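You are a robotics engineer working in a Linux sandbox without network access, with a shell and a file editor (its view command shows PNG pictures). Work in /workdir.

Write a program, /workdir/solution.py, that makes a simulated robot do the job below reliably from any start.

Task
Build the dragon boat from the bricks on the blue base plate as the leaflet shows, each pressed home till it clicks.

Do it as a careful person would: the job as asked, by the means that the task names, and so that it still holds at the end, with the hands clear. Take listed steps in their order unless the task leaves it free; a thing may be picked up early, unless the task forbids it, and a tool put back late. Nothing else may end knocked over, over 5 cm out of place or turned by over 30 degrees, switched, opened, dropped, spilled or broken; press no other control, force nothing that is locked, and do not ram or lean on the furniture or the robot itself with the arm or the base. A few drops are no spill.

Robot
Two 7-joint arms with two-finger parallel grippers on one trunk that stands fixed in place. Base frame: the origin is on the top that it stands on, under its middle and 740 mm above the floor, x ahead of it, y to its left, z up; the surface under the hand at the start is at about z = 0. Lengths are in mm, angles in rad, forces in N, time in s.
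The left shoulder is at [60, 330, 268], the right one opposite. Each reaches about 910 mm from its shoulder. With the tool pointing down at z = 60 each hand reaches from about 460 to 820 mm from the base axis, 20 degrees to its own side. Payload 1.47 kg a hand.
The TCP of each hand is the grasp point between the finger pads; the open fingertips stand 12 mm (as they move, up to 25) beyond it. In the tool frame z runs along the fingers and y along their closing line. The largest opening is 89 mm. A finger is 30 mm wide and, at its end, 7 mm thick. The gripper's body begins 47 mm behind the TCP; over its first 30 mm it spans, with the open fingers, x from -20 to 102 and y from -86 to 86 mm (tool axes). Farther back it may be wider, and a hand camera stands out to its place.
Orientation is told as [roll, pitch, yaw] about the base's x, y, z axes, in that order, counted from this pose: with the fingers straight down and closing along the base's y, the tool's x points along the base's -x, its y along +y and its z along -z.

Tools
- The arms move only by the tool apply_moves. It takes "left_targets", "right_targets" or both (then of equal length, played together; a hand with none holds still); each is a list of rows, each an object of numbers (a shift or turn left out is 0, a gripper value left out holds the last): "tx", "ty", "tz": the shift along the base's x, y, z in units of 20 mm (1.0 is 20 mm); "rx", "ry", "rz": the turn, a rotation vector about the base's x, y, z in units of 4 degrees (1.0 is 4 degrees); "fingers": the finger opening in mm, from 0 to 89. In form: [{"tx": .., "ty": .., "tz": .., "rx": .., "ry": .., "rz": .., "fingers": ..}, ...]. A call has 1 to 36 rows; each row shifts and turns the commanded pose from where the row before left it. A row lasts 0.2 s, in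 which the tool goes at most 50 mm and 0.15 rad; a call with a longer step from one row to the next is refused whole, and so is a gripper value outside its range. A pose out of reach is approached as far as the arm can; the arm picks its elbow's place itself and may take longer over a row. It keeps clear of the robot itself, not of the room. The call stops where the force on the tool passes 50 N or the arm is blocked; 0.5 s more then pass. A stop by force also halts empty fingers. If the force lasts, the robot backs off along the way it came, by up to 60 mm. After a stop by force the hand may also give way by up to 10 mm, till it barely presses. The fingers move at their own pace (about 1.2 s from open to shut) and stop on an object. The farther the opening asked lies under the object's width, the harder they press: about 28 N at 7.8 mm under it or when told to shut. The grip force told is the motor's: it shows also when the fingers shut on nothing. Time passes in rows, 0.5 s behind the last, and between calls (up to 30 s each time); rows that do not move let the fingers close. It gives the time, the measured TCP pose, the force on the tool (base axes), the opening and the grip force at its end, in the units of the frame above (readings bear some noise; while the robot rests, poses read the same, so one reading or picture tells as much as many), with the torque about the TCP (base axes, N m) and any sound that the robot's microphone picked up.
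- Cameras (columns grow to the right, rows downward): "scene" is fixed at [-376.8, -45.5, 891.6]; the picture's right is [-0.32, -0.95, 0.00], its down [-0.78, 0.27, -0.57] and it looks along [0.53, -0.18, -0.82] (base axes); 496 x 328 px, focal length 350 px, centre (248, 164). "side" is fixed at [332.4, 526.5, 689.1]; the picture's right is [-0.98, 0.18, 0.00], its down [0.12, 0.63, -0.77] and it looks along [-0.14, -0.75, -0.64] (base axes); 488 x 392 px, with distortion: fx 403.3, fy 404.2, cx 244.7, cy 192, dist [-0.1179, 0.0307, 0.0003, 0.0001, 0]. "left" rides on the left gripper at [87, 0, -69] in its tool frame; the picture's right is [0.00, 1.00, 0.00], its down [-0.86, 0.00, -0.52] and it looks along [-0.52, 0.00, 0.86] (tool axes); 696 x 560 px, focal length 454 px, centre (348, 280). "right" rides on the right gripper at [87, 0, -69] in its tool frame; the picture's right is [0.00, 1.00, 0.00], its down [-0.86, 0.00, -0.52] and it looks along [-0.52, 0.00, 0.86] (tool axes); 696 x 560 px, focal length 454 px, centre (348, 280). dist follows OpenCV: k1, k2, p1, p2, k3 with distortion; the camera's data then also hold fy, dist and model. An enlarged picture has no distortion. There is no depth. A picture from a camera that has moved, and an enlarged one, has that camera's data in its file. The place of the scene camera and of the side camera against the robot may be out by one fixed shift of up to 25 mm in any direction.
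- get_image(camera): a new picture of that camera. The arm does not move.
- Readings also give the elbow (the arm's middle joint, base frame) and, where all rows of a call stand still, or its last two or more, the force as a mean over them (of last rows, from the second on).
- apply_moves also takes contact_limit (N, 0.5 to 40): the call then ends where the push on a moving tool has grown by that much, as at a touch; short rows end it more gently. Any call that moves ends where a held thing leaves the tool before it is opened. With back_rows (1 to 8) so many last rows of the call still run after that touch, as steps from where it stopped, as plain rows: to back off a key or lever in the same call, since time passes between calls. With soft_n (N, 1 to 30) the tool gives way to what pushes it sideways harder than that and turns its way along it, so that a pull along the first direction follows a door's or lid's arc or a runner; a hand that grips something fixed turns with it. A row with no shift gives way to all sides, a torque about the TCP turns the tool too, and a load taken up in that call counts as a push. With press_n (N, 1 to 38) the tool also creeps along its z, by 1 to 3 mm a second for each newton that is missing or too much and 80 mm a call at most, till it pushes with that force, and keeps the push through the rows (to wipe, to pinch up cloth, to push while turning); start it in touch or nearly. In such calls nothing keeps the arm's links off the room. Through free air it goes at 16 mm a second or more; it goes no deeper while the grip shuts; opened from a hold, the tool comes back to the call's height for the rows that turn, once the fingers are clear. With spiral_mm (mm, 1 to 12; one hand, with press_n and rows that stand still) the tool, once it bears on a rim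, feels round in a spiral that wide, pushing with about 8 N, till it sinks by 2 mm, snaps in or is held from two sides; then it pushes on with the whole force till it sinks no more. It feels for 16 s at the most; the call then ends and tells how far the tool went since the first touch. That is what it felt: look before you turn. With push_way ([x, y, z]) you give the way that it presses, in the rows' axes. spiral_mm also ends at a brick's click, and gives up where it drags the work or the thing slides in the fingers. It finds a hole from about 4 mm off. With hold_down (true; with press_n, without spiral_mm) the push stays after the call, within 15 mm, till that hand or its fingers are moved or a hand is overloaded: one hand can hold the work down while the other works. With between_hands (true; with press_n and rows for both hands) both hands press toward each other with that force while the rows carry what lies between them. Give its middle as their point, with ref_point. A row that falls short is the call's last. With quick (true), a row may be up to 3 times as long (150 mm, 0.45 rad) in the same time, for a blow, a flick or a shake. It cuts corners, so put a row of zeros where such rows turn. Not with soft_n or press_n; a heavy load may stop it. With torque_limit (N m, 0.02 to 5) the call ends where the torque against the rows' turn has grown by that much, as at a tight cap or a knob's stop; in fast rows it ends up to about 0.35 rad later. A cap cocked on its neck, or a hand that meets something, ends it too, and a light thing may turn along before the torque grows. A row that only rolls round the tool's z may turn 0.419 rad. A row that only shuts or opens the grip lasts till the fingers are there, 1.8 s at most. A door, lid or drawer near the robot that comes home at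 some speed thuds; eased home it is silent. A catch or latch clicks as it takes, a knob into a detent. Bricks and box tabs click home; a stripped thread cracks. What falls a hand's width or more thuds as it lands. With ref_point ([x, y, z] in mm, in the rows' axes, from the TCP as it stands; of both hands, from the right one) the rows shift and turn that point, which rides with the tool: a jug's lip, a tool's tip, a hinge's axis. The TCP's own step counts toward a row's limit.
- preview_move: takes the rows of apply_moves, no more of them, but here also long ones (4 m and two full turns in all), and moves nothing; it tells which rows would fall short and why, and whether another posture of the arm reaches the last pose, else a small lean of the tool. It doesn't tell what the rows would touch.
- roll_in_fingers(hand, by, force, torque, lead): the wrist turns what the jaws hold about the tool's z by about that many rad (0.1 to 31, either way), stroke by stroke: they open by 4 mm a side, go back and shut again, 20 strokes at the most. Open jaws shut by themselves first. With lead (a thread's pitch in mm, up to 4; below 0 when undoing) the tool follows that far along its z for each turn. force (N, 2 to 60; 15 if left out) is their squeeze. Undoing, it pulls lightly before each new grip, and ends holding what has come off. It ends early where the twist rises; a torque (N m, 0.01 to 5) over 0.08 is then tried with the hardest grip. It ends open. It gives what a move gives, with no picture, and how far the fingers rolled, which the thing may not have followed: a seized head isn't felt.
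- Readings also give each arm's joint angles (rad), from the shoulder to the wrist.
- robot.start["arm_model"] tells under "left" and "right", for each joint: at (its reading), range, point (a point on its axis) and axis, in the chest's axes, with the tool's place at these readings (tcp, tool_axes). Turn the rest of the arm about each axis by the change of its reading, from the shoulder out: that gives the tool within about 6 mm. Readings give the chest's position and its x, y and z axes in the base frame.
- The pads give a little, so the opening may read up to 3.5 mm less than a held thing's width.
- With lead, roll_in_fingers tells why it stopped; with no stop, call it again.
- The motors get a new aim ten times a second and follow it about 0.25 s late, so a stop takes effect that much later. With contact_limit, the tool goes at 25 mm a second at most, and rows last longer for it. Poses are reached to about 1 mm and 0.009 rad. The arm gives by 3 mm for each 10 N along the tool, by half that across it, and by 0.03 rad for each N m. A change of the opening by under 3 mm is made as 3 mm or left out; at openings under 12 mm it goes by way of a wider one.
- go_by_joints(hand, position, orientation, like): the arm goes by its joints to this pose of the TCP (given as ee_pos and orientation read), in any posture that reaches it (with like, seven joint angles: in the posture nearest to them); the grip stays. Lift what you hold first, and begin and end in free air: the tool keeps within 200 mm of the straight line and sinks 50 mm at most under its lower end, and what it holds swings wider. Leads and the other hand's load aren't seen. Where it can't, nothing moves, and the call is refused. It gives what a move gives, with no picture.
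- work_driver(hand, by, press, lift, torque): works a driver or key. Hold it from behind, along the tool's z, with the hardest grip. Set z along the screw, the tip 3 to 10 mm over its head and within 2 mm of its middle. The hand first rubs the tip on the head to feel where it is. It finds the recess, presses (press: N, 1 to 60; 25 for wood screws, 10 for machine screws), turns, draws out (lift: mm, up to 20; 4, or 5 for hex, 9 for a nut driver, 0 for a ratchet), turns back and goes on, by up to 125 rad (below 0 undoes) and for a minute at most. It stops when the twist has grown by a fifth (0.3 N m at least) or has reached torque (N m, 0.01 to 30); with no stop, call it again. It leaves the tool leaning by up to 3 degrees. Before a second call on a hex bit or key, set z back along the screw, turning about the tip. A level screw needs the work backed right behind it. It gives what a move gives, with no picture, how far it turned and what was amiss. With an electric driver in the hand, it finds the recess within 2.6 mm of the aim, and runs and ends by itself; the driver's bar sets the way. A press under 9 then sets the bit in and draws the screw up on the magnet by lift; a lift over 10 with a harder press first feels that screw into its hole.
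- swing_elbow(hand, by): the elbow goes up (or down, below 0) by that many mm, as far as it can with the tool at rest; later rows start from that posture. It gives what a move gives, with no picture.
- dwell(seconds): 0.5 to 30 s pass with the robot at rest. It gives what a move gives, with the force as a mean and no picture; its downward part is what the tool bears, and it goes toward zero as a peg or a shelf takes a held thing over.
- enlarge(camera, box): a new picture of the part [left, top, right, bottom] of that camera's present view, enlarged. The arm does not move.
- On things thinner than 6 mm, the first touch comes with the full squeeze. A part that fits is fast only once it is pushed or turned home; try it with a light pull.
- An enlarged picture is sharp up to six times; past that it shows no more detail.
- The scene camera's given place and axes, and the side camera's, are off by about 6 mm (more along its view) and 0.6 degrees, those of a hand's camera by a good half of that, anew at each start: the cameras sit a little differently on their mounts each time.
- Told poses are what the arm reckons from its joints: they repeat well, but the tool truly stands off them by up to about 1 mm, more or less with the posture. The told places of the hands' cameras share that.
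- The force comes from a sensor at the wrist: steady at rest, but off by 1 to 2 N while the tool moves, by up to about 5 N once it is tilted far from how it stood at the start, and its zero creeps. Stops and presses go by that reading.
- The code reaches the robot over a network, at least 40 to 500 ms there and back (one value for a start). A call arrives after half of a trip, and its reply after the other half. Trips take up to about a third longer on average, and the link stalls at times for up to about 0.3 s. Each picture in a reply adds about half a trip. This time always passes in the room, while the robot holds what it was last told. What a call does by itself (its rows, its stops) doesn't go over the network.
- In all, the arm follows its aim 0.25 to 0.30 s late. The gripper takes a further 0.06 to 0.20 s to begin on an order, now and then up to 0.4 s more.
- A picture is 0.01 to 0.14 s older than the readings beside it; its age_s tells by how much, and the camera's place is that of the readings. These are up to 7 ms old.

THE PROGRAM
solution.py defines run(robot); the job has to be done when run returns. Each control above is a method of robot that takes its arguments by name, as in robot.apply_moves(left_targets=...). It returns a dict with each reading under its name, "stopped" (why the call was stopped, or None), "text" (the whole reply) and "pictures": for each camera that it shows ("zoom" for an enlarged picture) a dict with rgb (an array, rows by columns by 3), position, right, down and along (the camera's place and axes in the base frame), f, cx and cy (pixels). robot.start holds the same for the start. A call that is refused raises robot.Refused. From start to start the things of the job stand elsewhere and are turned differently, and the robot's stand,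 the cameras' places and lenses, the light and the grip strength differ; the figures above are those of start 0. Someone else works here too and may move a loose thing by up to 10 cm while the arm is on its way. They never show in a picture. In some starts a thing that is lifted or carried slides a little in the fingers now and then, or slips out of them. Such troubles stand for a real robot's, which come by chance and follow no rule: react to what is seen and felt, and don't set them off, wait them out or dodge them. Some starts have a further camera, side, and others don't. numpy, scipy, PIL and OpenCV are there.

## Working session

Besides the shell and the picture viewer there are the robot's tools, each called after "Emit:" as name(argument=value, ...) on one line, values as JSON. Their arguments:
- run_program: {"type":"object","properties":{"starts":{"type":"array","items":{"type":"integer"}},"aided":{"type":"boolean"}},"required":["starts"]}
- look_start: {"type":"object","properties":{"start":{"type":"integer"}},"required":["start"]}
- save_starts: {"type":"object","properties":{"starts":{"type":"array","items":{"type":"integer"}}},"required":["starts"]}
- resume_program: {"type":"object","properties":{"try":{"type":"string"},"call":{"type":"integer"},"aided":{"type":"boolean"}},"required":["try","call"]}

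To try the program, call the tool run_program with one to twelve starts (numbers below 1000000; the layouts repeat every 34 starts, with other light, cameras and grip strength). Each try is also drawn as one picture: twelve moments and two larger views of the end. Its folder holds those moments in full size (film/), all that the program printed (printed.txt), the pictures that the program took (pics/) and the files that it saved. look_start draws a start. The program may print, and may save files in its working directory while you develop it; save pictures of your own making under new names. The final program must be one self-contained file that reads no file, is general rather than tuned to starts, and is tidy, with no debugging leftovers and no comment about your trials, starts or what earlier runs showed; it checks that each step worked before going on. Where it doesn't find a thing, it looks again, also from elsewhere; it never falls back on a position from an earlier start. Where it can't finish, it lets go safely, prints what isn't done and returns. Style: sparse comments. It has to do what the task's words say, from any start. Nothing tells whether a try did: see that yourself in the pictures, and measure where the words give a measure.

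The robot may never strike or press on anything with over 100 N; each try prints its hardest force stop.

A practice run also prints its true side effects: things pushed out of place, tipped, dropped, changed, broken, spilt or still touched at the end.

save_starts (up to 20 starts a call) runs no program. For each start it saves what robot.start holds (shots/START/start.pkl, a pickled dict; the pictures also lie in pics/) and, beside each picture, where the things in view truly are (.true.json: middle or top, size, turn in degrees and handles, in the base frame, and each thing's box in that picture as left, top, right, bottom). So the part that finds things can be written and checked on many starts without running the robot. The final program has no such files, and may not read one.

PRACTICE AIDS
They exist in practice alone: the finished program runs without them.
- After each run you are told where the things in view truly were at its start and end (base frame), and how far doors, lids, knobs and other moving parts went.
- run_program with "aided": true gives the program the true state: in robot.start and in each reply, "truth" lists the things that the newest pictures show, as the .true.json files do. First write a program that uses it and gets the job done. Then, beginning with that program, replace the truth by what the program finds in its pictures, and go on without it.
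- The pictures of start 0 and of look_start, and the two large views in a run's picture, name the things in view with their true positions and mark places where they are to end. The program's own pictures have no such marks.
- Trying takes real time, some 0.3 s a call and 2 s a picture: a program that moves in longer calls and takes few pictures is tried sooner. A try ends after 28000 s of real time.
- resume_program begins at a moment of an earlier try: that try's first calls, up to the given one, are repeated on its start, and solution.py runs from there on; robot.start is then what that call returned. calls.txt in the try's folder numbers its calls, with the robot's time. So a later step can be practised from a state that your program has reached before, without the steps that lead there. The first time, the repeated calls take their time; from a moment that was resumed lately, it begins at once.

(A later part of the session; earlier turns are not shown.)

```bash
cd /workdir && cat src/i_find.py src/j_turn.py src/k_scene.py
```

```text
COLOURS = ("red", "orange", "yellow", "green", "blue", "brown", "white")


def paints(view, table):
    """Each pixel's brick colour as an index, or -1; colours are judged against the table's."""
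    ratios = np.log((view.tones(1.0) + 12) / (table + 12))
    warm, cool, light = ratios[..., 0] - ratios[..., 1], ratios[..., 2] - ratios[..., 1], ratios.mean(2)
    tests = [(warm > 0.7) | ((warm > 0.42) & (cool > 0.1 - 0.6 * warm)),
             (warm > 0.39) & (light > -1.3),
             (warm > 0.03) & (cool < np.minimum(-0.3, 0.5 * light)),
             (warm < -0.2) & (cool < 0.15),
             (warm < -0.12) & (cool > 0.38),
             (warm > 0.1) & (light < -0.25),
             (cool - warm > 0.1) & (cool < 0.3) & (light > -0.6)]
    _, patch, sizes, _ = cv2.connectedComponentsWithStats(tests[-1].astype(np.uint8), connectivity=4)
    tests[-1] &= sizes[patch, cv2.CC_STAT_AREA] < 4000 * view.scale(view.on_level(view.size / 2, 0)) ** 2
    return np.select(tests, range(len(COLOURS)), -1)


# How dark the leaflet's page is, in squares of 20 mm.
INK = """
233333233310000000000 211122111220001200011 110011110112001100011 277311586103231234300 148972467414663365321
111211113210132355552 211133111320003300022 134311131011220003200 166511153144730316500 124641145446641355200
211133112322211232211 111111000116432134431 115311031028996399983 232213252012586388772 454534554122122222222"""


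def find_leaflet(view):
    """The leaflet's pose on the table, and how well its page matches the picture."""
    ink = np.array([int(digit) for digit in "".join(INK.split())], np.float32)[:, None]
    points = carry(PAGE, grid(np.arange(290, 0, -20), span(200, 20), [0])[:, [1, 0, 2]])
    dark = -np.log(cv2.GaussianBlur(view.rgb.min(2).astype(np.float32), (0, 0), 6) + 30)
    clear = view.clear(130).astype(np.float32)
    clear[[0, -1]] = clear[:, [0, -1]] = 0

    def best(xs, ys, yaws):
        places, found = grid(xs, ys, [0]), []
        for yaw in yaws:
            pixels = view.project(carry(flat(0, 0, 0, yaw), points)[:, None] + places)
            weight, tones = sample(clear, pixels), sample(dark, pixels)
            count = weight.sum(0) + 1e-6
            a, b = (values - (weight * values).sum(0) / count for values in (ink, tones))
            match = (weight * a * b).sum(0) / np.sqrt((weight * a * a).sum(0) * (weight * b * b + 2e-3).sum(0) + 1e-6)
            match *= np.minimum(1, count / (0.7 * len(points)))
            found.append((match.max(), *places[match.argmax(), :2], yaw))
        return max(found)

    _, x, y, yaw = best(np.arange(300, 800, 14), span(460, 14), span(1.2, 0.07) - np.pi / 2)
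    match, x, y, yaw = best(x + span(14, 2), y + span(14, 2), yaw + span(0.08, 0.01))
    return flat(x, y, 0, yaw), match


def hull_of(view, shape, at):
    return cv2.convexHull(view.project(carry(at, shape.outline)).clip(-4000, 4000).astype(np.float32))[:, 0]


def cover(view, parts, grown=0.0):
    """The pixels that parts [(shape, pose)] take up, grown by so many millimetres."""
    mask = np.zeros(view.size[::-1], np.uint8)
    for shape, at in parts:
        if view.local(at[:3, 3])[2] > 40:
            hull = hull_of(view, shape, at).round().astype(np.int32)
            cv2.fillConvexPoly(mask, hull, 1)
            cv2.polylines(mask, [hull], True, 1, int(1 + 2 * grown * view.scale(at[:3, 3])))
    return mask > 0


def evidence(view, labels, colour, known, grown):
    """For each pixel: 1 where it has the colour and no known part explains that, -1 where such a brick can't be."""
    signs = np.where((labels < 0) | (labels == COLOURS.index("blue")), -1, 0).astype(np.float32)
    own = labels == COLOURS.index(colour)
    signs[own] = ~cover(view, [part for part in known if part[0].colour == colour], grown)[own]
    return signs * view.clear()


def blobs(view, mask):
    """The patches of a mask that could be bricks, largest first: area, middle and outline, at a brick's height."""
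    width = int(np.clip(4 * view.scale(view.on_level(view.size / 2, 0)), 2, 25))
    mask = cv2.morphologyEx(mask.astype(np.uint8), cv2.MORPH_OPEN, np.ones((width, width), np.uint8))
    found = []
    for contour in cv2.findContours(mask, cv2.RETR_EXTERNAL, cv2.CHAIN_APPROX_NONE)[0]:
        outline = view.on_level(cv2.convexHull(contour)[:, 0], 12)
        middle = view.on_level(contour[:, 0].mean(0), 12)
        area = (cv2.contourArea(contour) + len(contour) / 2) / view.scale(middle) ** 2
        if area > 55:
            found.append((area, middle, outline))
    return sorted(found, key=lambda blob: -blob[0])


def rests(shape):
    """The poses in which a brick can lie on the table, upright first."""
    downs = [-Z, Z, Y] + [-X] * (shape.symmetry < 4)
    if shape.form == "slope":
        downs += [-Y, unit(np.array([TALL + STUD_TALL - LIP, 0, shape.half[0] + PITCH / 2 - STUD_R]))]
    elif shape.form == "round" and len(shape.cells) > 1:
        downs += [turn(Z * roll) @ Y for roll in (0.4, 0.8, 1.2)]
    return [resting(shape, down) for down in downs]


def resting(shape, down, at=HOME):
    """A brick tipped from a pose till one of its own directions points down, and set on the table."""
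    way = at[:3, :3] @ down
    axis = np.cross(way, -Z) if norm(way[:2]) > 1e-6 else X
    tipped = pose(axes=turn(unit(axis) * np.arccos(np.clip(-way[2], -1, 1))) @ at[:3, :3])
    shift = carry(at, shape.middle) - carry(tipped, shape.middle)
    return shifted(tipped, np.r_[shift[:2], -carry(tipped, shape.outline)[:, 2].min()])


def rest_near(shape, at):
    """The pose of rest on the table that is nearest to a pose."""
    down = -at[2, :3]
    downs = [-rest[2, :3] for rest in rests(shape)] + [-X, -Y] + [X] * (shape.form != "slope")
    downs += [unit(down * [1, 1, 0])] * (shape.form == "round")
    return resting(shape, max(downs, key=lambda each: each @ down), at)


def matches(view, signs, blob, options):
    """Move each option (shape, pose) across the blob to where it covers most: score and pose."""
    _, middle, outline = blob
    reach = max(norm(shape.half) for shape, _ in options)
    zoom = np.clip(28 / reach, 0.3, 1.5) / view.scale(middle)
    pixels = view.project(outline) * zoom
    border = (reach + 12) * view.scale(middle) * zoom
    corner, size = pixels.min(0) - border, (np.ptp(pixels, axis=0) + 2 * border).astype(int)
    signs = cv2.warpAffine(cv2.GaussianBlur(signs, (0, 0), 0.4 / zoom), np.c_[np.eye(2) * zoom, -corner], size)
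    found = []
    for shape, at in options:
        hull = hull_of(view, shape, at) * zoom
        low = hull.min(0)
        kernel = np.zeros(np.minimum(np.ptp(hull, axis=0) + 2, size).astype(int)[::-1], np.uint8)
        cv2.fillConvexPoly(kernel, (16 * (hull - low)).astype(np.int32), 1, shift=4)
        _, score, _, place = cv2.minMaxLoc(cv2.matchTemplate(signs, kernel.astype(np.float32), cv2.TM_CCORR))
        centre = carry(at, shape.middle)
        moved = view.on_level(view.project(centre) + (corner + place - low) / zoom, centre[2])
        found.append((score, shifted(at, moved - centre)))
    return found


def settle(view, parts, frame, others=(), radius=2.5, slack=(5, 5, 5, 0.01, 0.01, 0.05), near=None, spin=0.0):
    """Fit a frame that is known to a few millimetres: the frame, the share of edges that agree, and their number."""
    shifts = grid(span(radius, 0.5), span(radius, 0.5), span(min(radius, 2) * (slack[2] > 0.5), 1))
    frame, _ = sweep(view, parts, frame, moves_of(shifts, span(spin, 0.04)[:, None] * Z), others, near)
    return refine(view, parts, frame, slack, others, near, reaches=(1.2, 1.0, 0.8, 0.6, 0.5, 0.5))


def settle_lying(view, shape, at, others=(), radius=2.5, spin=0.0):
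    """The same for a brick that lies on something level."""
    frame = flat(*carry(at, shape.middle))
    slack = (9, 9, 0.3, 0.002, 0.002, 1e-4 if len(shape.cells) == 1 and tilt_of(at) < 0.1 else 0.1)
    fitted, agreement, count = settle(view, [(shape, inverse(frame) @ at)], frame, others, radius, slack, spin=spin)
    return flat(*fitted[:3, 3], yaw_of(fitted)) @ inverse(frame) @ at, agreement, count


def fill(view, signs, shape, at):
    """How much of a brick's outline speaks for it, how much against it, and how much of its colour lies round it."""
    inside = signs[cover(view, [(shape, at)])]
    beside = signs[cover(view, [(shape, at)], 5) & ~cover(view, [(shape, at)], 2)]
    area = max(cv2.contourArea(hull_of(view, shape, at)), len(inside), 1)
    return (inside > 0).sum() / area, (inside < 0).sum() / area, (beside > 0).sum() / (len(beside) + 1)


class Brick:
    """A loose brick; where it was fitted to a view, with the share of edges that agree and a score."""

    def __init__(self, name, at, agreement=1.0, score=0.0):
        self.name, self.shape, self.at = name, SHAPES[name], at
        self.agreement, self.score = agreement, score
        self.joined, self.tipping = False, None

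    @property
    def middle(self):
        return carry(self.at, self.shape.middle)

    @property
    def propped(self):
        """Whether it lies on something else than the table."""
        now, level = (carry(at, self.shape.outline) for at in (self.at, rest_near(self.shape, self.at)))
        return norm(now - level).max() > 2.5

    @property
    def ready(self):
        return tilt_of(self.at) < 0.3 and not self.propped


def judged(view, signs, name, at, agreement, count, expected=False):
    good, bad, spilt = fill(view, signs, SHAPES[name], at)
    likely = (1 - bad) * max(0, 1 - 2 * spilt) * (good > 0.15 + bad and bad < 0.4)
    if expected:
        likely = 1.15 * max(likely, 0.4 * (agreement > 0.88))
    return Brick(name, at, agreement, (agreement - 0.35) * count ** 0.7 * likely)


def likeliest(fits):
    fits = [brick for brick in fits if brick.score > 0]
    return max(fits, key=lambda brick: brick.score * (1 if brick.propped else 1.2), default=None)


def lying_fits(view, signs, blob, names, others, level):
    """Bricks that could explain a blob, lying flat at a level."""
    options, place = [], view.on_level(view.project(blob[1]), 12 + level)[:2]
    for name in names:
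        shape = SHAPES[name]
        for rest in rests(shape):
            turns = np.pi * 2 / shape.symmetry if abs(rest[2, 2]) > 0.9 else np.pi * 2
            step = turns if len(shape.cells) == 1 and abs(rest[2, 2]) > 0.9 else 0.1
            options += [(name, rest, yaw) for yaw in np.arange(0, turns, step)]
    found = matches(view, signs, blob, [(SHAPES[name], flat(*place, level, yaw) @ rest) for name, rest, yaw in options])
    most, tried, fits = max(score for score, _ in found), [], []
    for k in np.argsort([-score for score, _ in found]):
        (name, rest, yaw), (score, at) = options[k], found[k]
        shape, apart = SHAPES[name], [abs(wrap(yaw - angle)) for other, angle in tried if other is rest]
        if score > (0.5 if tilt_of(rest) < 0.1 else 0.8) * most and len(apart) < 6:
            if min(apart, default=9) > (0.25 if shape.form == "round" else 0.9):
                tried.append((rest, yaw))
                fit = settle_lying(view, shape, at, others, 4.5 if len(shape.cells) == 1 else 2.5, 0.12)
                fits.append(judged(view, signs, name, *fit))
    return fits


def gap_under(shape, ats, blocks):
    """For each pose of a brick: its gap to the table or to what lies on it."""
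    points = np.r_[shape.samples[::2, 0], shape.cells]
    return gaps(carry_spheres(np.array(ats)[:, None], dots(points)[:, 0]), blocks + [TABLE], 5)


def landed(view, shape, at, blocks):
    """The brick moved along the line of sight to where it first touches something."""
    sight = unit(carry(at, shape.middle) - view.eye)
    heights = np.arange(150, -1, -0.5)
    ats = [shifted(at, sight * way) for way in (heights - carry(at, shape.middle)[2]) / sight[2]]
    return ats[max(0, (gap_under(shape, ats, blocks) < -0.6).argmax() - 1)]


def level_at(view, point, blocks):
    """How high the ground is under a brick that is seen in line with a point."""
    return max(0, landed(view, SHAPES["white round"], pose(point - Z * TALL / 2), blocks)[2, 3])


def levels_under(view, blob, blocks):
    """The heights of the table and of whatever else a blob may lie on."""
    _, middle, outline = blob
    levels = [0]
    for point in [middle, *outline[::len(outline) // 5 + 1]]:
        level = level_at(view, (point + middle) / 2, blocks)
        levels += [level] * all(abs(level - other) > 3.5 for other in levels)
    return levels


def shaken(view, shape, at, others, sizes):
    """A fit with all six ways free: the best of ever smaller random moves, then the edges."""
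    random = np.random.default_rng(1)
    frame = pose(carry(at, shape.middle), view.camera[:3, :3])
    parts = [(shape, inverse(frame) @ at)]
    for size in sizes:
        moves = moves_of(turns=np.r_[[0 * X], random.normal(0, size / (8 + norm(shape.half) / 2), (800, 3))])
        moves[1:, :3, 3] = random.normal(0, 0.8 * size, (800, 3))
        frame, _ = sweep(view, parts, frame, moves, others, blur_mm=0.3 + 0.4 * size)
    frame, agreement, count = refine(view, parts, frame, (5, 5, 3, 0.2, 0.2, 0.2), others)
    return frame @ parts[0][1], agreement, count


def tumbled_fits(view, signs, blob, names, others, blocks):
    """Bricks that could explain a blob, lying anyhow on what else is there."""
    fits, middle = [], view.on_level(view.project(blob[1]), level_at(view, blob[1], blocks) + TALL / 2)
    for name in names:
        shape = SHAPES[name]
        turns = Rotation.random(2500, random_state=0).as_matrix()
        found = matches(view, signs, blob, [(shape, pose(middle - axes @ shape.middle, axes)) for axes in turns])
        picked = []
        for _, at in sorted(found, key=lambda entry: -entry[0])[:400]:
            alike = np.array([variant[:3, :3] for variant in variants(shape, at)])
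            if len(picked) < 50 and all(np.einsum("kij,ij->k", alike, other[:3, :3]).max() < 2.88 for other in picked):
                picked.append(at)
        rough = [judged(view, signs, name, *shaken(view, shape, at, others, (2.0, 1.2, 0.6))) for at in picked]
        for brick in sorted(rough, key=lambda brick: -brick.score)[:8]:
            at = landed(view, shape, brick.at, blocks)
            fits.append(judged(view, signs, name, *shaken(view, shape, at, others, (1.0, 0.6, 0.3))))
    return fits


def turns_left(shape, down):
    """How often a brick that lies with one of its own directions down must be taken and turned to stand upright."""
    if down[2] < -0.9:
        return 0
    return 2 if down[2] > 0.9 or (shape.half[0] > 40 and abs(down[1]) > 0.7) else 1


def closings(shape, down):
    """The lines along which a lying brick can be gripped: line, width, points for the pads to bear on, and how many will do."""
    if shape.form == "round":
        lines = [turn(Z * roll) @ unit(np.cross(down, Z)) for roll in (0, -0.4, 0.4)] if norm(down[:2]) > 0.15 else circle(8)[:4]
        found = [(line, 2 * shape.half[0], np.arange(1, TALL)[:, None] * Z, 18) for line in lines]
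    else:
        xs, ys = (span(half - 1, 2) for half in shape.half)
        side = grid(xs, [0], np.arange(1, TALL, 2))
        found = [(X, 2 * shape.half[0], grid([0], ys, np.arange(1, LIP if shape.form == "slope" else TALL, 2)), 45),
                 (Y, 2 * shape.half[1], side[shape.holds(side)], 50)]
    found.append((Z, TALL + STUD_TALL, shape.studs * [1, 1, 0.5], 2))
    return [each for each in found if each[1] < 70 and abs(each[0] @ down) < 0.6]


def tippings(shape, line):
    """Ways to let go of a brick held along a level line: what points down then, what once it lies, and the risk."""
    first = X if abs(line[2]) > 0.5 else -Z
    downs = np.array([turn(line * angle) @ first for angle in np.arange(72) * np.pi / 36])
    heights = ((shape.outline - ([-2.5, 0, 9.5] if shape.form == "slope" else [0, 0, 11.5])) @ downs.T).max(0)
    if shape.form == "round" and first is X:
        return [(down, down, 0.0) for down in downs[::9]]
    found = []
    for rest in range(72):
        climbs = {way: (np.diff(heights[(rest + way * np.arange(20)) % 72]) > 0).argmin() for way in (1, -1)}
        if min(climbs.values()) > 0 and rest_near(shape, resting(shape, downs[rest]))[2, :3] @ downs[rest] < -0.998:
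            found.append((downs[rest], downs[rest], 0.0))
            for way, climb in climbs.items():
                for count in range(climb - 2, 1, -2):
                    tipped = (rest + way * count) % 72
                    risk = 0.25 * count + 0.5 * (heights[tipped] - heights[rest]) + 6 / (climb - count)
                    found.append((downs[tipped], downs[rest], risk))
    return found


def lean_cost(axes):
    """What speaks against a tool that points so, given in the room's axes."""
    lean = np.arctan2(axes[2, 0], -axes[2, 2])
    return 2 * abs(lean) + 6 * max(0, lean - 0.7) + 10 * max(0, -lean - 0.3)


def turning_grips(brick, blocks):
    """Ways to take a brick however it lies, each with a way to let it go that brings it nearer to standing upright."""
    shape, at, found = brick.shape, brick.at, []
    left = 3 if brick.propped else turns_left(shape, -at[2, :3])
    shifts = moves_of(grid(span(48, 4), [0], span(42, 2)))
    for line, width, core, enough in closings(shape, -at[2, :3]):
        hand, tip = hand_spheres(width + 15), tip_reach(width)
        hand = np.r_[hand, hand_spheres(width)[:12]]
        releases = [each for each in tippings(shape, line) if turns_left(shape, each[1]) <= left]
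        for side, lean in grid([1, -1], np.arange(-0.6, 1.5, 0.1)):
            across = side * line
            along = turn(across * lean) @ unit(across * (across @ at[2, :3]) - at[2, :3])
            centre = pose(core.mean(0), np.c_[np.cross(across, along), across, along])
            on_pad = np.abs(carry(inverse(centre), core) - shifts[:, None, :3, 3] - Z * (tip - 13)) < [12, 1, 9.5]
            shares = np.minimum(1, on_pad.all(2).sum(1) / enough)
            reaches = carry(inverse(centre), shape.corners)[:, 2].min() - shifts[:, 2, 3]
            tools, shares = (values[(shares > 0.3) & (reaches > -40)] for values in (centre @ shifts, shares))
            spheres = carry_spheres(tools[:, None], hand)
            room = gaps(spheres, [(inverse(at) @ frame, *size) for frame, *size in blocks + [TABLE]], 20)
            for down, rest, risk in releases if len(tools) else []:
                level = resting(shape, down)
                least = np.minimum(room, (carry(level, spheres[..., :3])[..., 2] - hand[:, 3]).min(1))
                costs = np.where(least > 1.5, 3 * (1 - shares) + 4 * np.exp(-least.clip(0) / 2.5), np.inf)
                tool, turns = tools[costs.argmin()], turns_left(shape, rest)
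                cost = costs.min() + lean_cost(at @ tool) + lean_cost(level @ tool) + risk
                if np.isfinite(cost):
                    found.append(Grip(tool, width, cost + 20 * turns + 10 * (turns == left), tipping=(down, rest)))
    return found


def rakes(brick, blocks, inward, random):
    """Ways to draw a brick into the open with shut fingers, hooked behind it or resting on it; for each grip the shift."""
    outline, hand, ways = carry(brick.at, brick.shape.outline), hand_spheres(0), circle(16)
    top = outline[outline[:, 2] > outline[:, 2].max() - 1].mean(0)
    room = np.array([gaps(dots(brick.middle + way * np.arange(15, 90, 10)[:, None]), blocks, 35).mean() for way in ways])
    bias = (room.max() - room) / 2 - ways @ inward + random.uniform(0, 3, len(ways))
    found, on_top = {}, random.uniform(6, 26)
    for k in random.choice(np.argsort(bias)[:7], 400):
        heading, lean = random.uniform(0, 2 * np.pi), random.choice([0, 0, 0.3, -0.3, 0.6])
        corner = turn(Z * heading) @ X * np.sign(lean) * (TIP_HALF - 4) * np.cos(lean)
        grip = grip_at(-corner, heading, lean, 0.0, bias[k])
        places = np.r_[[top - 3 * Z], random.uniform(outline.min(0) - [20, 20, 0], outline.max(0) + [20, 20, 0], (300, 3))]
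        path = np.concatenate([np.c_[carry(grip.tool, hand[:, :3]) + ways[k] * length, hand[:, 3]] for length in range(0, 49, 8)])
        spheres = path + np.c_[places, np.zeros(len(places))][:, None]
        tips = spheres[:, np.flatnonzero(path[:, 3] < 5)[:80]]
        local = carry(inverse(brick.at), tips[..., :3])
        hooks = (tips[..., 3] - (local @ brick.shape.planes[:, :3].T + brick.shape.planes[:, 3]).max(2)).max(1)
        clear = gaps(spheres[:, :len(hand)], part_blocks(brick.shape, brick.at), 5) > 1
        costs = np.r_[on_top, np.where(clear & (hooks > 2), 16 * np.exp(-hooks / 5), np.inf)[1:]]
        live = np.flatnonzero(np.isfinite(costs))
        least = gaps(spheres[live], blocks + [TABLE], 10)
        costs[live] += np.where(least > 1.5, 3 * np.exp(-least.clip(0) / 3), np.inf)
        if np.isfinite(costs.min()):
            found[Grip(shifted(grip.tool, places[costs.argmin()]), 0.0, grip.cost + costs.min())] = 48 * ways[k]
    return found


class Scene:
    """What is known of the table, and how the arms get about on it."""

    def __init__(self, robot):
        readings, self.heard = dict(robot.start), Counter()
        self.arms = [Arm(robot, side, readings, self.heard) for side in ("left", "right")]
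        self.leaflet = self.plate = self.berth = None
        self.done, self.loose = [], []
        self.goal, self.barred, self.used = None, [], []
        self.random = np.random.default_rng(0)

    @property
    def built(self):
        return [(PLATE, HOME)] + [(step.shape, step.at) for step in self.done]

    def todo(self):
        return [entry for entry in LEAFLET if all(entry is not step.entry for step in self.done)]

    def next_step(self):
        return Step(self.todo()[0], self.done)

    def parts(self, skip=None):
        """The plate and the bricks that are not in a hand, each as shape and pose."""
        model = [] if self.plate is None else [(shape, self.plate @ at) for shape, at in self.built]
        return model + [(brick.shape, brick.at) for brick in self.loose if brick is not skip]

    def other(self, arm):
        return self.arms[arm is self.arms[0]]

    def room(self):
        return [] if self.leaflet is None else leaflet_blocks(self.leaflet, [arm.chain.shoulder for arm in self.arms])

    def fixtures(self, arm):
        """Until the room is known, all that is low and not close round the arm's column counts as taken."""
        unknown = [block(flat(*arm.chain.shoulder[:2], 0, k * np.pi / 4), (195, -900, 0), (1200, 900, WALL_TALL - 15))
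                   for k in range(8)]
        return MAST + stand_blocks(self.other(arm).chain.shoulder, OTHER_MARGIN) + (self.room() or unknown)

    def blocks(self, arm, skip=None, level=None):
        """All obstacles for an arm while the other rests; bricks of the model at a level are drawn stud by stud."""
        other = self.other(arm)
        blocks = self.fixtures(arm) + other.blocks(other.rest)
        for shape, at in self.parts(skip):
            blocks += part_blocks(shape, at, level is not None and abs(at[2, 3] - level) < 4)
        return blocks

    def screens(self, arm, posture):
        """What may stand between an arm's camera and the table."""
        other = self.other(arm)
        stands = stand_blocks(arm.chain.shoulder) + stand_blocks(other.chain.shoulder)
        return MAST + stands + self.room() + arm.blocks(posture, 0)[:6] + other.blocks(other.rest, 0)

    def look(self, arm, around=None):
        view = arm.look(around)
        view.screens = self.screens(arm, arm.joints)
        return view

    def rest(self, arm):
        if np.abs(arm.joints - arm.rest).max() > 0.15:
            other = self.other(arm)
            arm.travel(arm.rest, self.blocks(arm) + other.blocks(other.joints))

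    def travel(self, arm, posture):
        self.rest(self.other(arm))
        self.goal = (arm, posture)
        note("   go", arm.side, posture)
        arm.travel(posture, self.blocks(arm))

    def penalty(self, arm, posture):
        """What speaks against a posture that failed before."""
        return 8 * sum(owner is arm and np.abs(posture - failed)[:4].max() < 0.3 for owner, failed in self.barred)

    def rise(self):
        """Lift both hands over whatever stands in the room."""
        for arm in self.arms:
            arm.shift(Z * max(1, 335 - arm.tool[2, 3]))
        for arm in self.arms:
            foot = arm.chain.shoulder * [1, 1, 0]
            outward = unit(arm.tool[:3, 3] * [1, 1, 0] - foot)
            arm.move(pose(foot + 330 * outward + 570 * Z, arm.aim[:3, :3]))
        for arm in self.arms:
            self.rest(arm)

    def look_out(self, points, weights, arms):
        """Go to the lookout that shows most of the points, from a new side if it can; gives its arm, or None."""
        wanted = np.flatnonzero(weights > 0)
        wanted = wanted[::len(wanted) // 400 + 1]
        points, weights, best = points[wanted], weights[wanted], (0.0, None, None)
        for arm in arms:
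            postures = arm.lookouts()
            postures = postures[arm.clearance(postures, self.blocks(arm), 89) > 22]
            views = [arm.view_from(tool) for tool in arm.chain.tools(postures)]
            stale = [sum(np.exp(-(norm(view.eye - eye) / 150) ** 2) for eye in self.used) for view in views]
            worth = [weights * np.clip(800 / norm(points - view.eye), 0, 1.2) ** 2 / (1 + 2 * old)
                     for view, old in zip(views, stale)]
            bounds = [value @ view.shows(points, 25) for value, view in zip(worth, views)]
            for k in np.argsort(bounds)[::-1]:
                if bounds[k] <= best[0]:
                    break
                views[k].screens = self.screens(arm, postures[k])
                gain = worth[k] @ views[k].shows(points, 25, 15) / (1 + self.penalty(arm, postures[k]))
                best = max(best, (gain, arm, postures[k]), key=lambda entry: entry[0])
        if best[1] is not None:
            self.travel(*best[1:])
            self.used.append(carry(best[1].tool, best[1].mount[:3, 3]))
        return best[1]
```

```bash
cd /workdir && cat src/l_search.py src/m_plan.py
```

```text
LOOKS = 14


def room_round(shape, at, growth):
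    return carry(at, shape.middle + (shape.outline - shape.middle) * growth)


def load_points(arm):
    return room_round(arm.load.shape, arm.tool @ arm.held, 1.25)


def around(points, border):
    return (np.reshape(points, (-1, 1, 3)) + circle(8) * border).reshape(-1, 3)


def nearest_variant(shape, at, like):
    return min(variants(shape, at), key=lambda variant: norm(turn_of(inverse(like) @ variant)))


class Searcher(Scene):
    """Finds the leaflet, the plate and the bricks, and keeps track of them."""

    lead, plate_known = None, False

    def find_room(self):
        """The leaflet stands against the wall, so its pose tells where the room is."""
        zone = grid([330, 450, 570, 690], span(400, 100), [0, 250])
        weights = np.ones(len(zone))
        self.leaflet, match = max((find_leaflet(self.look(arm)) for arm in self.arms), key=lambda found: found[1])
        note("leaflet", vec(self.leaflet), match)
        for _ in range(8):
            if match > 0.8:
                return
            self.leaflet = None
            arm = self.look_out(zone, weights, self.arms)
            if arm:
                view = self.look(arm)
                weights[view.shows(zone, 60)] *= 0.5
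                self.leaflet, match = find_leaflet(view)
                note("leaflet", vec(self.leaflet), match)
        self.leaflet = None
        raise Trouble("the leaflet is not to be seen")

    def on_table(self, view):
        """Which pixels show the table's top, or what lies on it."""
        outline = carry(self.leaflet, grid(span(660, 30), np.arange(-680, 110, 30), [0]))
        outline = view.project(outline[view.local(outline)[:, 2] > 40]).clip(-4000, 4000).astype(np.int32)
        mask = np.zeros(view.size[::-1], np.uint8)
        if len(outline):
            cv2.fillConvexPoly(mask, cv2.convexHull(outline), 1)
        return view.clear() & (mask > 0)

    def lacking(self):
        have = self.loose + [arm.load for arm in self.arms if arm.load]
        return Counter(entry[0] for entry in self.todo()) - Counter(brick.name for brick in have)

    def search(self):
        """Look from one place after another till the plate and all loose bricks are known."""
        stands = [each for arm in self.arms for each in stand_blocks(arm.chain.shoulder)]
        cells = carry(self.leaflet, grid(span(640, 30), np.arange(-660, 70, 30.0), [10]))
        cells = cells[gaps(dots(cells), self.room() + MAST + stands) > 8]
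        cells = cells[np.minimum(*[norm(cells[:, :2] - arm.chain.shoulder[:2]) for arm in self.arms]) < 820]
        weights = np.ones(len(cells))
        if self.lead is not None:
            weights = 0.01 + np.exp(-(norm((cells - self.lead)[:, :2]) / 130) ** 2)
        for _ in range(LOOKS):
            unused = [arm for arm in self.arms if arm.table is None]
            if self.plate_known and not self.lacking() and not unused:
                self.lead = None
                return
            try:
                arm = self.look_out(cells, weights, unused or self.arms)
            except Blocked as trouble:
                note("BLOCKED", trouble, self.goal[1])
                self.barred.append(self.goal)
                continue
            if arm:
                view = self.look(arm)
                weights[view.shows(cells, 25, 15)] *= 0.06
                for middle in self.scan(arm, view):
                    weights += 3 * weights.mean() * (norm(cells - middle) < 50)
        if not self.plate_known:
            raise Trouble("the plate is not to be seen")
        if self.todo() and self.todo()[0][0] not in [brick.name for brick in self.loose + [arm.load for arm in self.arms if arm.load]]:
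            raise Trouble("the brick is not to be seen")

    def scan(self, arm, view):
        """Look closely at all in a view that may be what is lacking; gives the places that stayed unclear."""
        table = self.on_table(view)
        arm.table = np.median(view.rgb[table], axis=0) if table.sum() > 20000 else arm.table
        dump(view, arm, "out")
        if arm.table is None:
            return []
        labels, unclear = paints(view, arm.table), []
        for brick in list(self.loose):
            inside = cover(view, [(brick.shape, brick.at)], 4)
            if view.shows(room_round(brick.shape, brick.at, 1.3), 10, 10).all():
                if (labels[inside] < 0).mean() > 0.95:
                    note("GONE", brick.name, vec(brick.at))
                    self.loose.remove(brick)
        patches = blobs(view, table & (labels == COLOURS.index("blue")))
        if sum(area for area, _, _ in patches) > 3000:
            outline = np.concatenate([outline for _, middle, outline in patches if norm(middle - patches[0][1]) < 180])
            if not self.find_plate(arm, self.look(arm, around(outline, 45)), outline):
                unclear.append(outline.mean(0))
        for colour in sorted({SHAPES[name].colour for name in self.lacking()}):
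            for blob in blobs(view, table & (evidence(view, labels, colour, self.parts(), 7) > 0))[:6]:
                if blob[0] < (900 if colour == "white" else 7000) and any(SHAPES[name].colour == colour for name in self.lacking()):
                    if not self.study(arm, self.look(arm, around(blob[2], 30)), colour, blob[1]):
                        unclear.append(blob[1])
        return unclear

    def find_plate(self, arm, view, outline):
        """Fit the plate, with what is built on it, to the blue in a view."""
        dump(view, arm, "zoomplate")
        signs = evidence(view, paints(view, arm.table), "blue", [], 0)
        middle = (outline.min(0) + outline.max(0)) / 2
        options = [(PLATE, flat(*middle[:2], 0, yaw)) for yaw in np.arange(0, np.pi, 0.04)]
        at = max(matches(view, signs, (0, middle, outline), options), key=lambda found: found[0])[1]
        at = at if self.plate is None else nearest_variant(PLATE, at, self.plate)
        fits = [settle(view, self.built, variant, radius=4, slack=(9, 9, 0.3, 0.002, 0.002, 0.1), spin=0.04)
                for variant in variants(PLATE, at)]
        at, agreement, _ = fits[fits[1][1] > fits[0][1] + 0.08 and len(self.done) > 0]
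        whole = view.shows(carry(at, PLATE.studs), 2).mean() > 0.8
        note("plate", vec(at), [round(fit[1], 2) for fit in fits], fill(view, signs, PLATE, at), whole)
        if agreement > 0.6 and whole and fill(view, signs, PLATE, at)[1] < 0.08:
            self.plate, self.plate_known = flat(*at[:2, 3], 0, yaw_of(at)), True
        return self.plate_known

    def ground(self):
        """What a fallen brick may lie on, but for the table: the model and the feet of the columns."""
        model = self.parts()[:len(self.built) * (self.plate is not None)]
        feet = [stand_blocks(arm.chain.shoulder)[1] for arm in self.arms]
        return feet + [each for shape, at in model for each in part_blocks(shape, at, True)]

    def identify(self, arm, view, colour, middle, expected=None):
        """The brick of a colour that a close view shows near a point, or None."""
        if self.plate_known and norm((self.plate[:3, 3] - middle)[:2]) < 150:
            if view.shows(carry(self.plate, PLATE.studs)).sum() > 12:
                self.fit_model(arm, view)
        others, ground = self.parts(expected), self.ground()
        signs = evidence(view, paints(view, arm.table), colour, others, 1.5)
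        middle = view.on_level(view.project(middle), 12)
        blob = next((blob for blob in blobs(view, signs > 0)
                     if norm(blob[2] - middle).min() < 25 or norm(blob[1] - middle) < 45), None)
        names = sorted({name for name, *_ in self.todo() if SHAPES[name].colour == colour})
        if blob is None or not names:
            return None
        fits = [brick for level in levels_under(view, blob, ground) for brick in lying_fits(view, signs, blob, names, others, level)
                if -2.6 < gap_under(brick.shape, [brick.at], ground)[0] < 2]
        raised = sorted((brick for brick in fits if brick.propped), key=lambda brick: -brick.score)[:3]
        step = self.next_step()
        if raised and step.name in names:
            raised.append(Brick(step.name, self.plate @ step.at @ pose(Z * STUD_TALL)))
        fits += [judged(view, signs, brick.name, *shaken(view, brick.shape, brick.at, others, (2, 1.2, 0.6, 0.3))) for brick in raised]
        if expected and expected.propped:
            fit = shaken(view, expected.shape, expected.at, others, (4, 3, 2, 1.2, 0.6))
            fits.append(judged(view, signs, expected.name, *fit, expected=True))
        elif expected:
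            fit = settle_lying(view, expected.shape, expected.at, others, 6, 0.12)
            fits.append(judged(view, signs, expected.name, *fit, expected=True))
        best = likeliest(fits)
        near = ground + self.room() + [each for shape, at in others for each in part_blocks(shape, at)]
        crowded = gaps(dots(blob[2]), near).min() < 15
        if (crowded or self.lead is not None) and (best is None or best.agreement < (0.72 if crowded else 0.6)):
            names = [name for name in names if name in self.lacking() or expected]
            fits += tumbled_fits(view, signs, blob, names, others, ground)
            best = likeliest(fits)
        note("  fits", *[f"{b.name} t{np.degrees(tilt_of(b.at)):.0f} z{b.middle[2]:.0f} {b.score:.0f} a{b.agreement:.2f};" for b in sorted(fits, key=lambda b: -b.score)[:3]])
        return best if best and best.agreement > 0.58 else None

    def study(self, arm, view, colour, middle):
        """Add the bricks of a colour that lie near a point; tells whether there were any."""
        dump(view, arm, "zoom")
        for count in range(3):
            brick = self.identify(arm, view, colour, middle)
            if brick is None or view.shows(carry(brick.at, brick.shape.outline), 2).mean() < 0.8:
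                break
            self.loose = [each for each in self.loose if norm(each.middle - brick.middle) > 14] + [brick]
            note("found", brick.name, vec(brick.at), brick.agreement)
        return count > 0

    def check_brick(self, arm, brick):
        """Look again, from close by, before the fingers go down."""
        view = self.look(arm, room_round(brick.shape, brick.at, 1.6))
        found = self.identify(arm, view, brick.shape.colour, brick.middle, brick)
        if found and found.name == brick.name:
            at = nearest_variant(brick.shape, found.at, brick.at)
            change = inverse(brick.at) @ at
            note("brick", vec(change), found.agreement)
            if norm(change[:3, 3]) < 10 and norm(turn_of(change)) < 0.3:
                brick.at = at
                return
        dump(view, arm, "moved")
        self.loose = [each for each in self.loose + [found] if each and each is not brick]
        self.lead = brick.middle
        raise Trouble("the brick is not as it was seen before")

    def check_load(self, arm, view=None):
        """See how the held brick sits in the fingers."""
        view = view or arm.look(load_points(arm))
        shape, before = arm.load.shape, view.tool @ arm.held
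        slack = (5, 5, 5, 0.02, 0.02, 0.03) if arm.width > 12 else (2, 2, 0.03, 0.001, 0.001, 1e-4)
        fits = [settle(view, [(shape, HOME)], before, radius=radius, slack=slack) for radius in (0, 1.5)]
        if max(fit[1] for fit in fits) < 0.65 and arm.width > 12:
            shifts, turns = grid(span(9, 1), [0], span(9, 1)), span(0.3, 0.05)[:, None] * Y
            moves = inverse(arm.held) @ moves_of(shifts, turns, Z * 20) @ arm.held
            wide, _ = sweep(view, [(shape, HOME)], before, moves, blur_mm=0.8)
            fits.append(settle(view, [(shape, HOME)], wide, radius=1, slack=slack))
        at, agreement, _ = max(fits, key=lambda fit: fit[1] + 0.03 * (fit is fits[0]))
        change = vec(inverse(view.tool) @ at @ inverse(arm.held))
        arm.held = inverse(view.tool) @ at
        note("load" if agreement > 0.62 and norm(change[:3]) < 2 else "LOAD", change, agreement, arm.opening)
        if agreement < 0.62: keep(view, arm, self, None)

    def fit_model(self, arm, view):
        """Fit the plate near where it was; its studs would also fit one row off, its blue would not."""
        others = [] if arm.load is None else [(arm.load.shape, view.tool @ arm.held)]
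        others += [(brick.shape, brick.at) for brick in self.loose if brick.at[2, 3] > 3]
        signs = evidence(view, paints(view, arm.table), "blue", [], 0)
        at = self.plate
        for radius in (7, 1.5):
            at, agreement, _ = settle(view, self.built, at, others, radius)
            rivals = [at @ pose(PITCH * way) for way in (0 * X, X, -X, Y, -Y)]
            blue = np.array([signs[cover(view, [(PLATE, rival)])].sum() for rival in rivals]) / view.scale(at[:3, 3]) ** 2
            note("model", vec(inverse(self.plate) @ at), agreement, blue[1:].max() - blue[0])
            if blue.max() < blue[0] + 500:
                if agreement > 0.5:
                    self.plate = flat(*at[:3, 3], yaw_of(at))
                return agreement > 0.5
            at = rivals[blue.argmax()]
        return False

    def check_model(self, arm):
        view = self.look(arm)
        if not self.fit_model(arm, view):
            dump(view, arm, "platemoved")
            self.lead, self.plate_known = self.plate[:3, 3], False
            raise Trouble("the plate is not where it was")
        return view

    def misplacement(self, view, step):
        """How far a brick of the model shows from its place: endless if it is not there, nothing if out of sight."""
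        rest = [part for part in self.built if part[1] is not step.at]
        plate = settle(view, rest, self.plate, [(step.shape, self.plate @ step.at)])[0]
        others, seat = [(shape, plate @ at) for shape, at in rest], plate @ step.at
        fits = [settle(view, [(step.shape, HOME)], seat @ pose(Z * height), others, 3, (2, 2, 2, 0.05, 0.05, 0.01))
                for height in (0, 3)]
        at, agreement, count = max(fits, key=lambda fit: fit[1])
        note("standing", step.name, agreement, count, vec(inverse(seat) @ at))
        return 0 if count < 40 else norm(carry(at, step.bearing) - carry(seat, step.bearing)) if agreement > 0.55 else np.inf


PICK_BACK, PLACE_BACK, HOVER = 70.0, 75.0, 12.0


def gape(grip):
    """The opening with which the fingers come down round a brick."""
    return min(89, grip.width + (4 if grip.by_stud else 15))


class Plan:
    """An arm, the posture it begins in, and its grip on a brick at a pose."""

    def __init__(self, cost=np.inf, arm=None, brick=None, grip=None, at=None, posture=None):
        self.cost, self.arm, self.brick, self.grip, self.at, self.posture = cost, arm, brick, grip, at, posture


def cheapest(plans):
    return min(plans, key=lambda plan: plan.cost, default=Plan())


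def ranked(plans, count):
    return sorted(plans, key=lambda plan: plan.cost)[:count]


def least_leaning(options):
    """The plans that options(leans) gives, with more and more lean as long as that may pay."""
    found = []
    for leans in LEANS:
        if cheapest(found).cost > 6 * abs(leans[0]) + 2:
            found += options(leans)
    return found


class Planner(Searcher):
    """Chooses arms, grips and postures."""

    def weigh(self, arm, plans, blocks, back, opening):
        """Add to each plan the cost of getting the hand there; keep those that can be done."""
        for width in {opening(plan.grip) for plan in plans}:
            group = [plan for plan in plans if opening(plan.grip) == width]
            tools = np.array([plan.at @ plan.grip.tool for plan in group])
            for plan, cost, posture in zip(group, *arm.approaches(tools, blocks, width, back, arm.load is not None)):
                plan.cost, plan.posture = plan.cost + cost + self.penalty(arm, posture), posture
        return [plan for plan in plans if np.isfinite(plan.cost)]

    def placings(self, step, grips, arms=None):
        """Ways to reach a brick's place in the model with the grips."""
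        at, found = shifted(self.plate @ step.at, Z * 2), []
        for arm in arms or self.arms:
            plans = [Plan(grip.cost, arm, None, grip, at) for grip in grips]
            found += self.weigh(arm, plans, self.blocks(arm, level=step.at[2, 3]), PLACE_BACK, lambda grip: grip.width + 2)
        return found

    def pickings(self, arm, brick, offers, poses=None):
        """Ways to take a brick by the grips of the offered plans."""
        plans = [Plan(offer.cost, arm, brick, offer.grip, at)
                 for at in poses or variants(brick.shape, brick.at) for offer in offers]
        return self.weigh(arm, plans, self.blocks(arm, skip=brick), PICK_BACK, gape)

    def difficulty(self, plate):
        """How hard each move of the whole build is with the plate at a pose."""
        costs, before, self.plate = [], self.plate, plate
        for entry in LEAFLET:
            step = Step(entry, self.done)
            costs.append(cheapest(least_leaning(lambda leans: self.placings(step, step.grips(leans)))).cost)
            self.done.append(step)
            if step.overhung:
                costs.append(cheapest(self.placings(step, step.pinches())).cost)
            for pressed in step.on if step.overhung else [step] * step.weak:
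                costs.append(cheapest(least_leaning(lambda leans: self.placings(pressed, pressed.presses(leans)))).cost)
        self.plate, self.done = before, []
        return np.array(costs)

    def choose_berth(self):
        """Head the boat the way that is easier to build; a plate that lies too near a column is to be slid off a little."""
        def easiest(moves):
            options = [(self.difficulty(move @ plate), plate, move) for move in moves for plate in variants(PLATE, self.plate)]
            return min(options, key=lambda option: option[0].clip(0, 100).sum())

        def crowding(move):
            spine = carry(move @ self.plate, span(88, 88)[:, None] * X)
            met = sum(gaps(dots(carry(brick.at, brick.shape.outline)), part_blocks(PLATE, move @ self.plate)).min() < 3
                      for brick in self.loose)
            return np.exp(-norm(spine[:, None] - posts) / 60).sum() * (1 + 0.3 * met)

        posts = [0 * Z] + [arm.chain.shoulder * [1, 1, 0] for arm in self.arms]
        costs, plate, move = easiest([HOME])
        if costs.max() > 8.5:
            moves = moves_of(circle(12) * 28, span(0.3, 0.3)[:, None] * Z, self.plate[:3, 3])
            costs, plate, move = easiest([HOME] + sorted(moves, key=crowding)[:3])
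        self.plate, self.berth = plate, move @ plate
        note("berth", vec(inverse(plate) @ self.berth), costs.max())

    def direct_plan(self, step, bricks):
        """The best way for one arm to take one of the bricks straight to its place."""
        def options(leans):
            offers = {arm: ranked(self.placings(step, step.grips(leans), [arm]), 8) for arm in self.arms}
            return [plan for arm in self.arms for brick in bricks for plan in self.pickings(arm, brick, offers[arm])]

        return cheapest(least_leaning(options))

    def downs(self, arm, brick, grip, arms):
        """Ways to set a brick down on a free spot that the arms reach with ease."""
        spots = carry(self.leaflet, grid(span(480, 40), np.arange(-560, -170, 40.0), [0]))
        blocks = self.blocks(arm, skip=brick) + stand_blocks(arm.chain.shoulder)
        room = gaps(dots(spots + Z * 15), blocks, 150) - norm(brick.shape.half) - 32
        reaches = [norm(spots[:, :2] - each.chain.shoulder[:2]) for each in arms]
        awkward = sum(((reach - 430) / 200) ** 2 for reach in reaches) + np.exp(-room / 20) + 100 * (room < 0)
        awkward += 4 * (spots[:, 0] < 130)
        level = resting(brick.shape, grip.tipping[0]) if grip.tipping else HOME
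        poses = [flat(*spot[:2], HOVER, yaw) @ level for spot in spots[np.argsort(awkward)[:10]] for yaw in np.arange(12) * np.pi / 6]
        return self.pickings(arm, brick, [Plan(0.0, grip=grip)], poses)

    def relay_plan(self, step, bricks):
        """The best way to move one of the bricks to where it can be taken to its place: a picking and a setting down."""
        def takes(leans):
            offers = [Plan(grip.cost, grip=grip) for grip in body_grips(step.shape, 0 * Z, leans, 66, 4.0)]
            return [plan for arm in self.arms for brick in bricks for plan in self.pickings(arm, brick, offers)]

        offers = least_leaning(lambda leans: self.placings(step, step.grips(leans)))
        placer = cheapest(offers).arm
        offers = ranked([offer for offer in offers if offer.arm is placer], 2)
        for take in ranked(least_leaning(takes), 4) if offers else []:
            for down in ranked(self.downs(take.arm, take.brick, take.grip, (take.arm, placer)), 12):
                again = cheapest(self.pickings(placer, take.brick, offers, variants(step.shape, shifted(down.at, -Z * HOVER))))
                if again.cost < offers[0].cost + 2.5:
                    take.cost += down.cost + again.cost
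                    return take, down
        return Plan(), None

    def turnings(self, brick, at, count=None):
        """Ways to take a fallen brick that lies at a pose, so that it can be set down nearer to upright."""
        near = MAST + self.room() + [each for part in self.parts(brick) for each in part_blocks(*part)]
        offers = [Plan(grip.cost, grip=grip) for grip in turning_grips(Brick(brick.name, at), near)]
        return ranked(offers, count)

    def turn_plan(self, brick):
        """The best way to take up a fallen brick and set it down again: a picking and a setting down."""
        offers = self.turnings(brick, brick.at)
        best, downs = Plan(), []
        for take in ranked([plan for arm in self.arms for plan in self.pickings(arm, brick, offers, [brick.at])], 40):
            if take.cost < best.cost - 1.5:
                found = self.downs(take.arm, brick, take.grip, [take.arm])
                take.cost += cheapest(found).cost
                if take.cost < best.cost:
                    best, downs = take, ranked(found, 50)
        if downs and turns_left(brick.shape, best.grip.tipping[1]):
            rests_after = [resting(brick.shape, best.grip.tipping[1], down.at) for down in downs]
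            offers = self.turnings(brick, rests_after[0], 10)
            for down, at in zip(downs, rests_after):
                down.cost += min(99, *[cheapest(self.pickings(arm, brick, offers, [at])).cost for arm in self.arms])
        return best, cheapest(downs)

    def rake_plan(self, brick):
        """The best way to put shut fingers down behind a brick or on it, and the shift that takes it into the open."""
        near = MAST + self.room() + [each for part in self.parts(brick) for each in part_blocks(*part)]
        near += [each for arm in self.arms for each in stand_blocks(arm.chain.shoulder)]
        shifts, plans = rakes(brick, near, unit(carry(self.leaflet, -380 * Y) - brick.middle), self.random), []
        for arm in self.arms:
            offers = [Plan(grip.cost, arm, brick, grip, HOME) for grip in shifts]
            plans += self.weigh(arm, offers, self.blocks(arm, skip=brick), PICK_BACK, lambda grip: 0)
        return cheapest(plans), shifts.get(cheapest(plans).grip)
```

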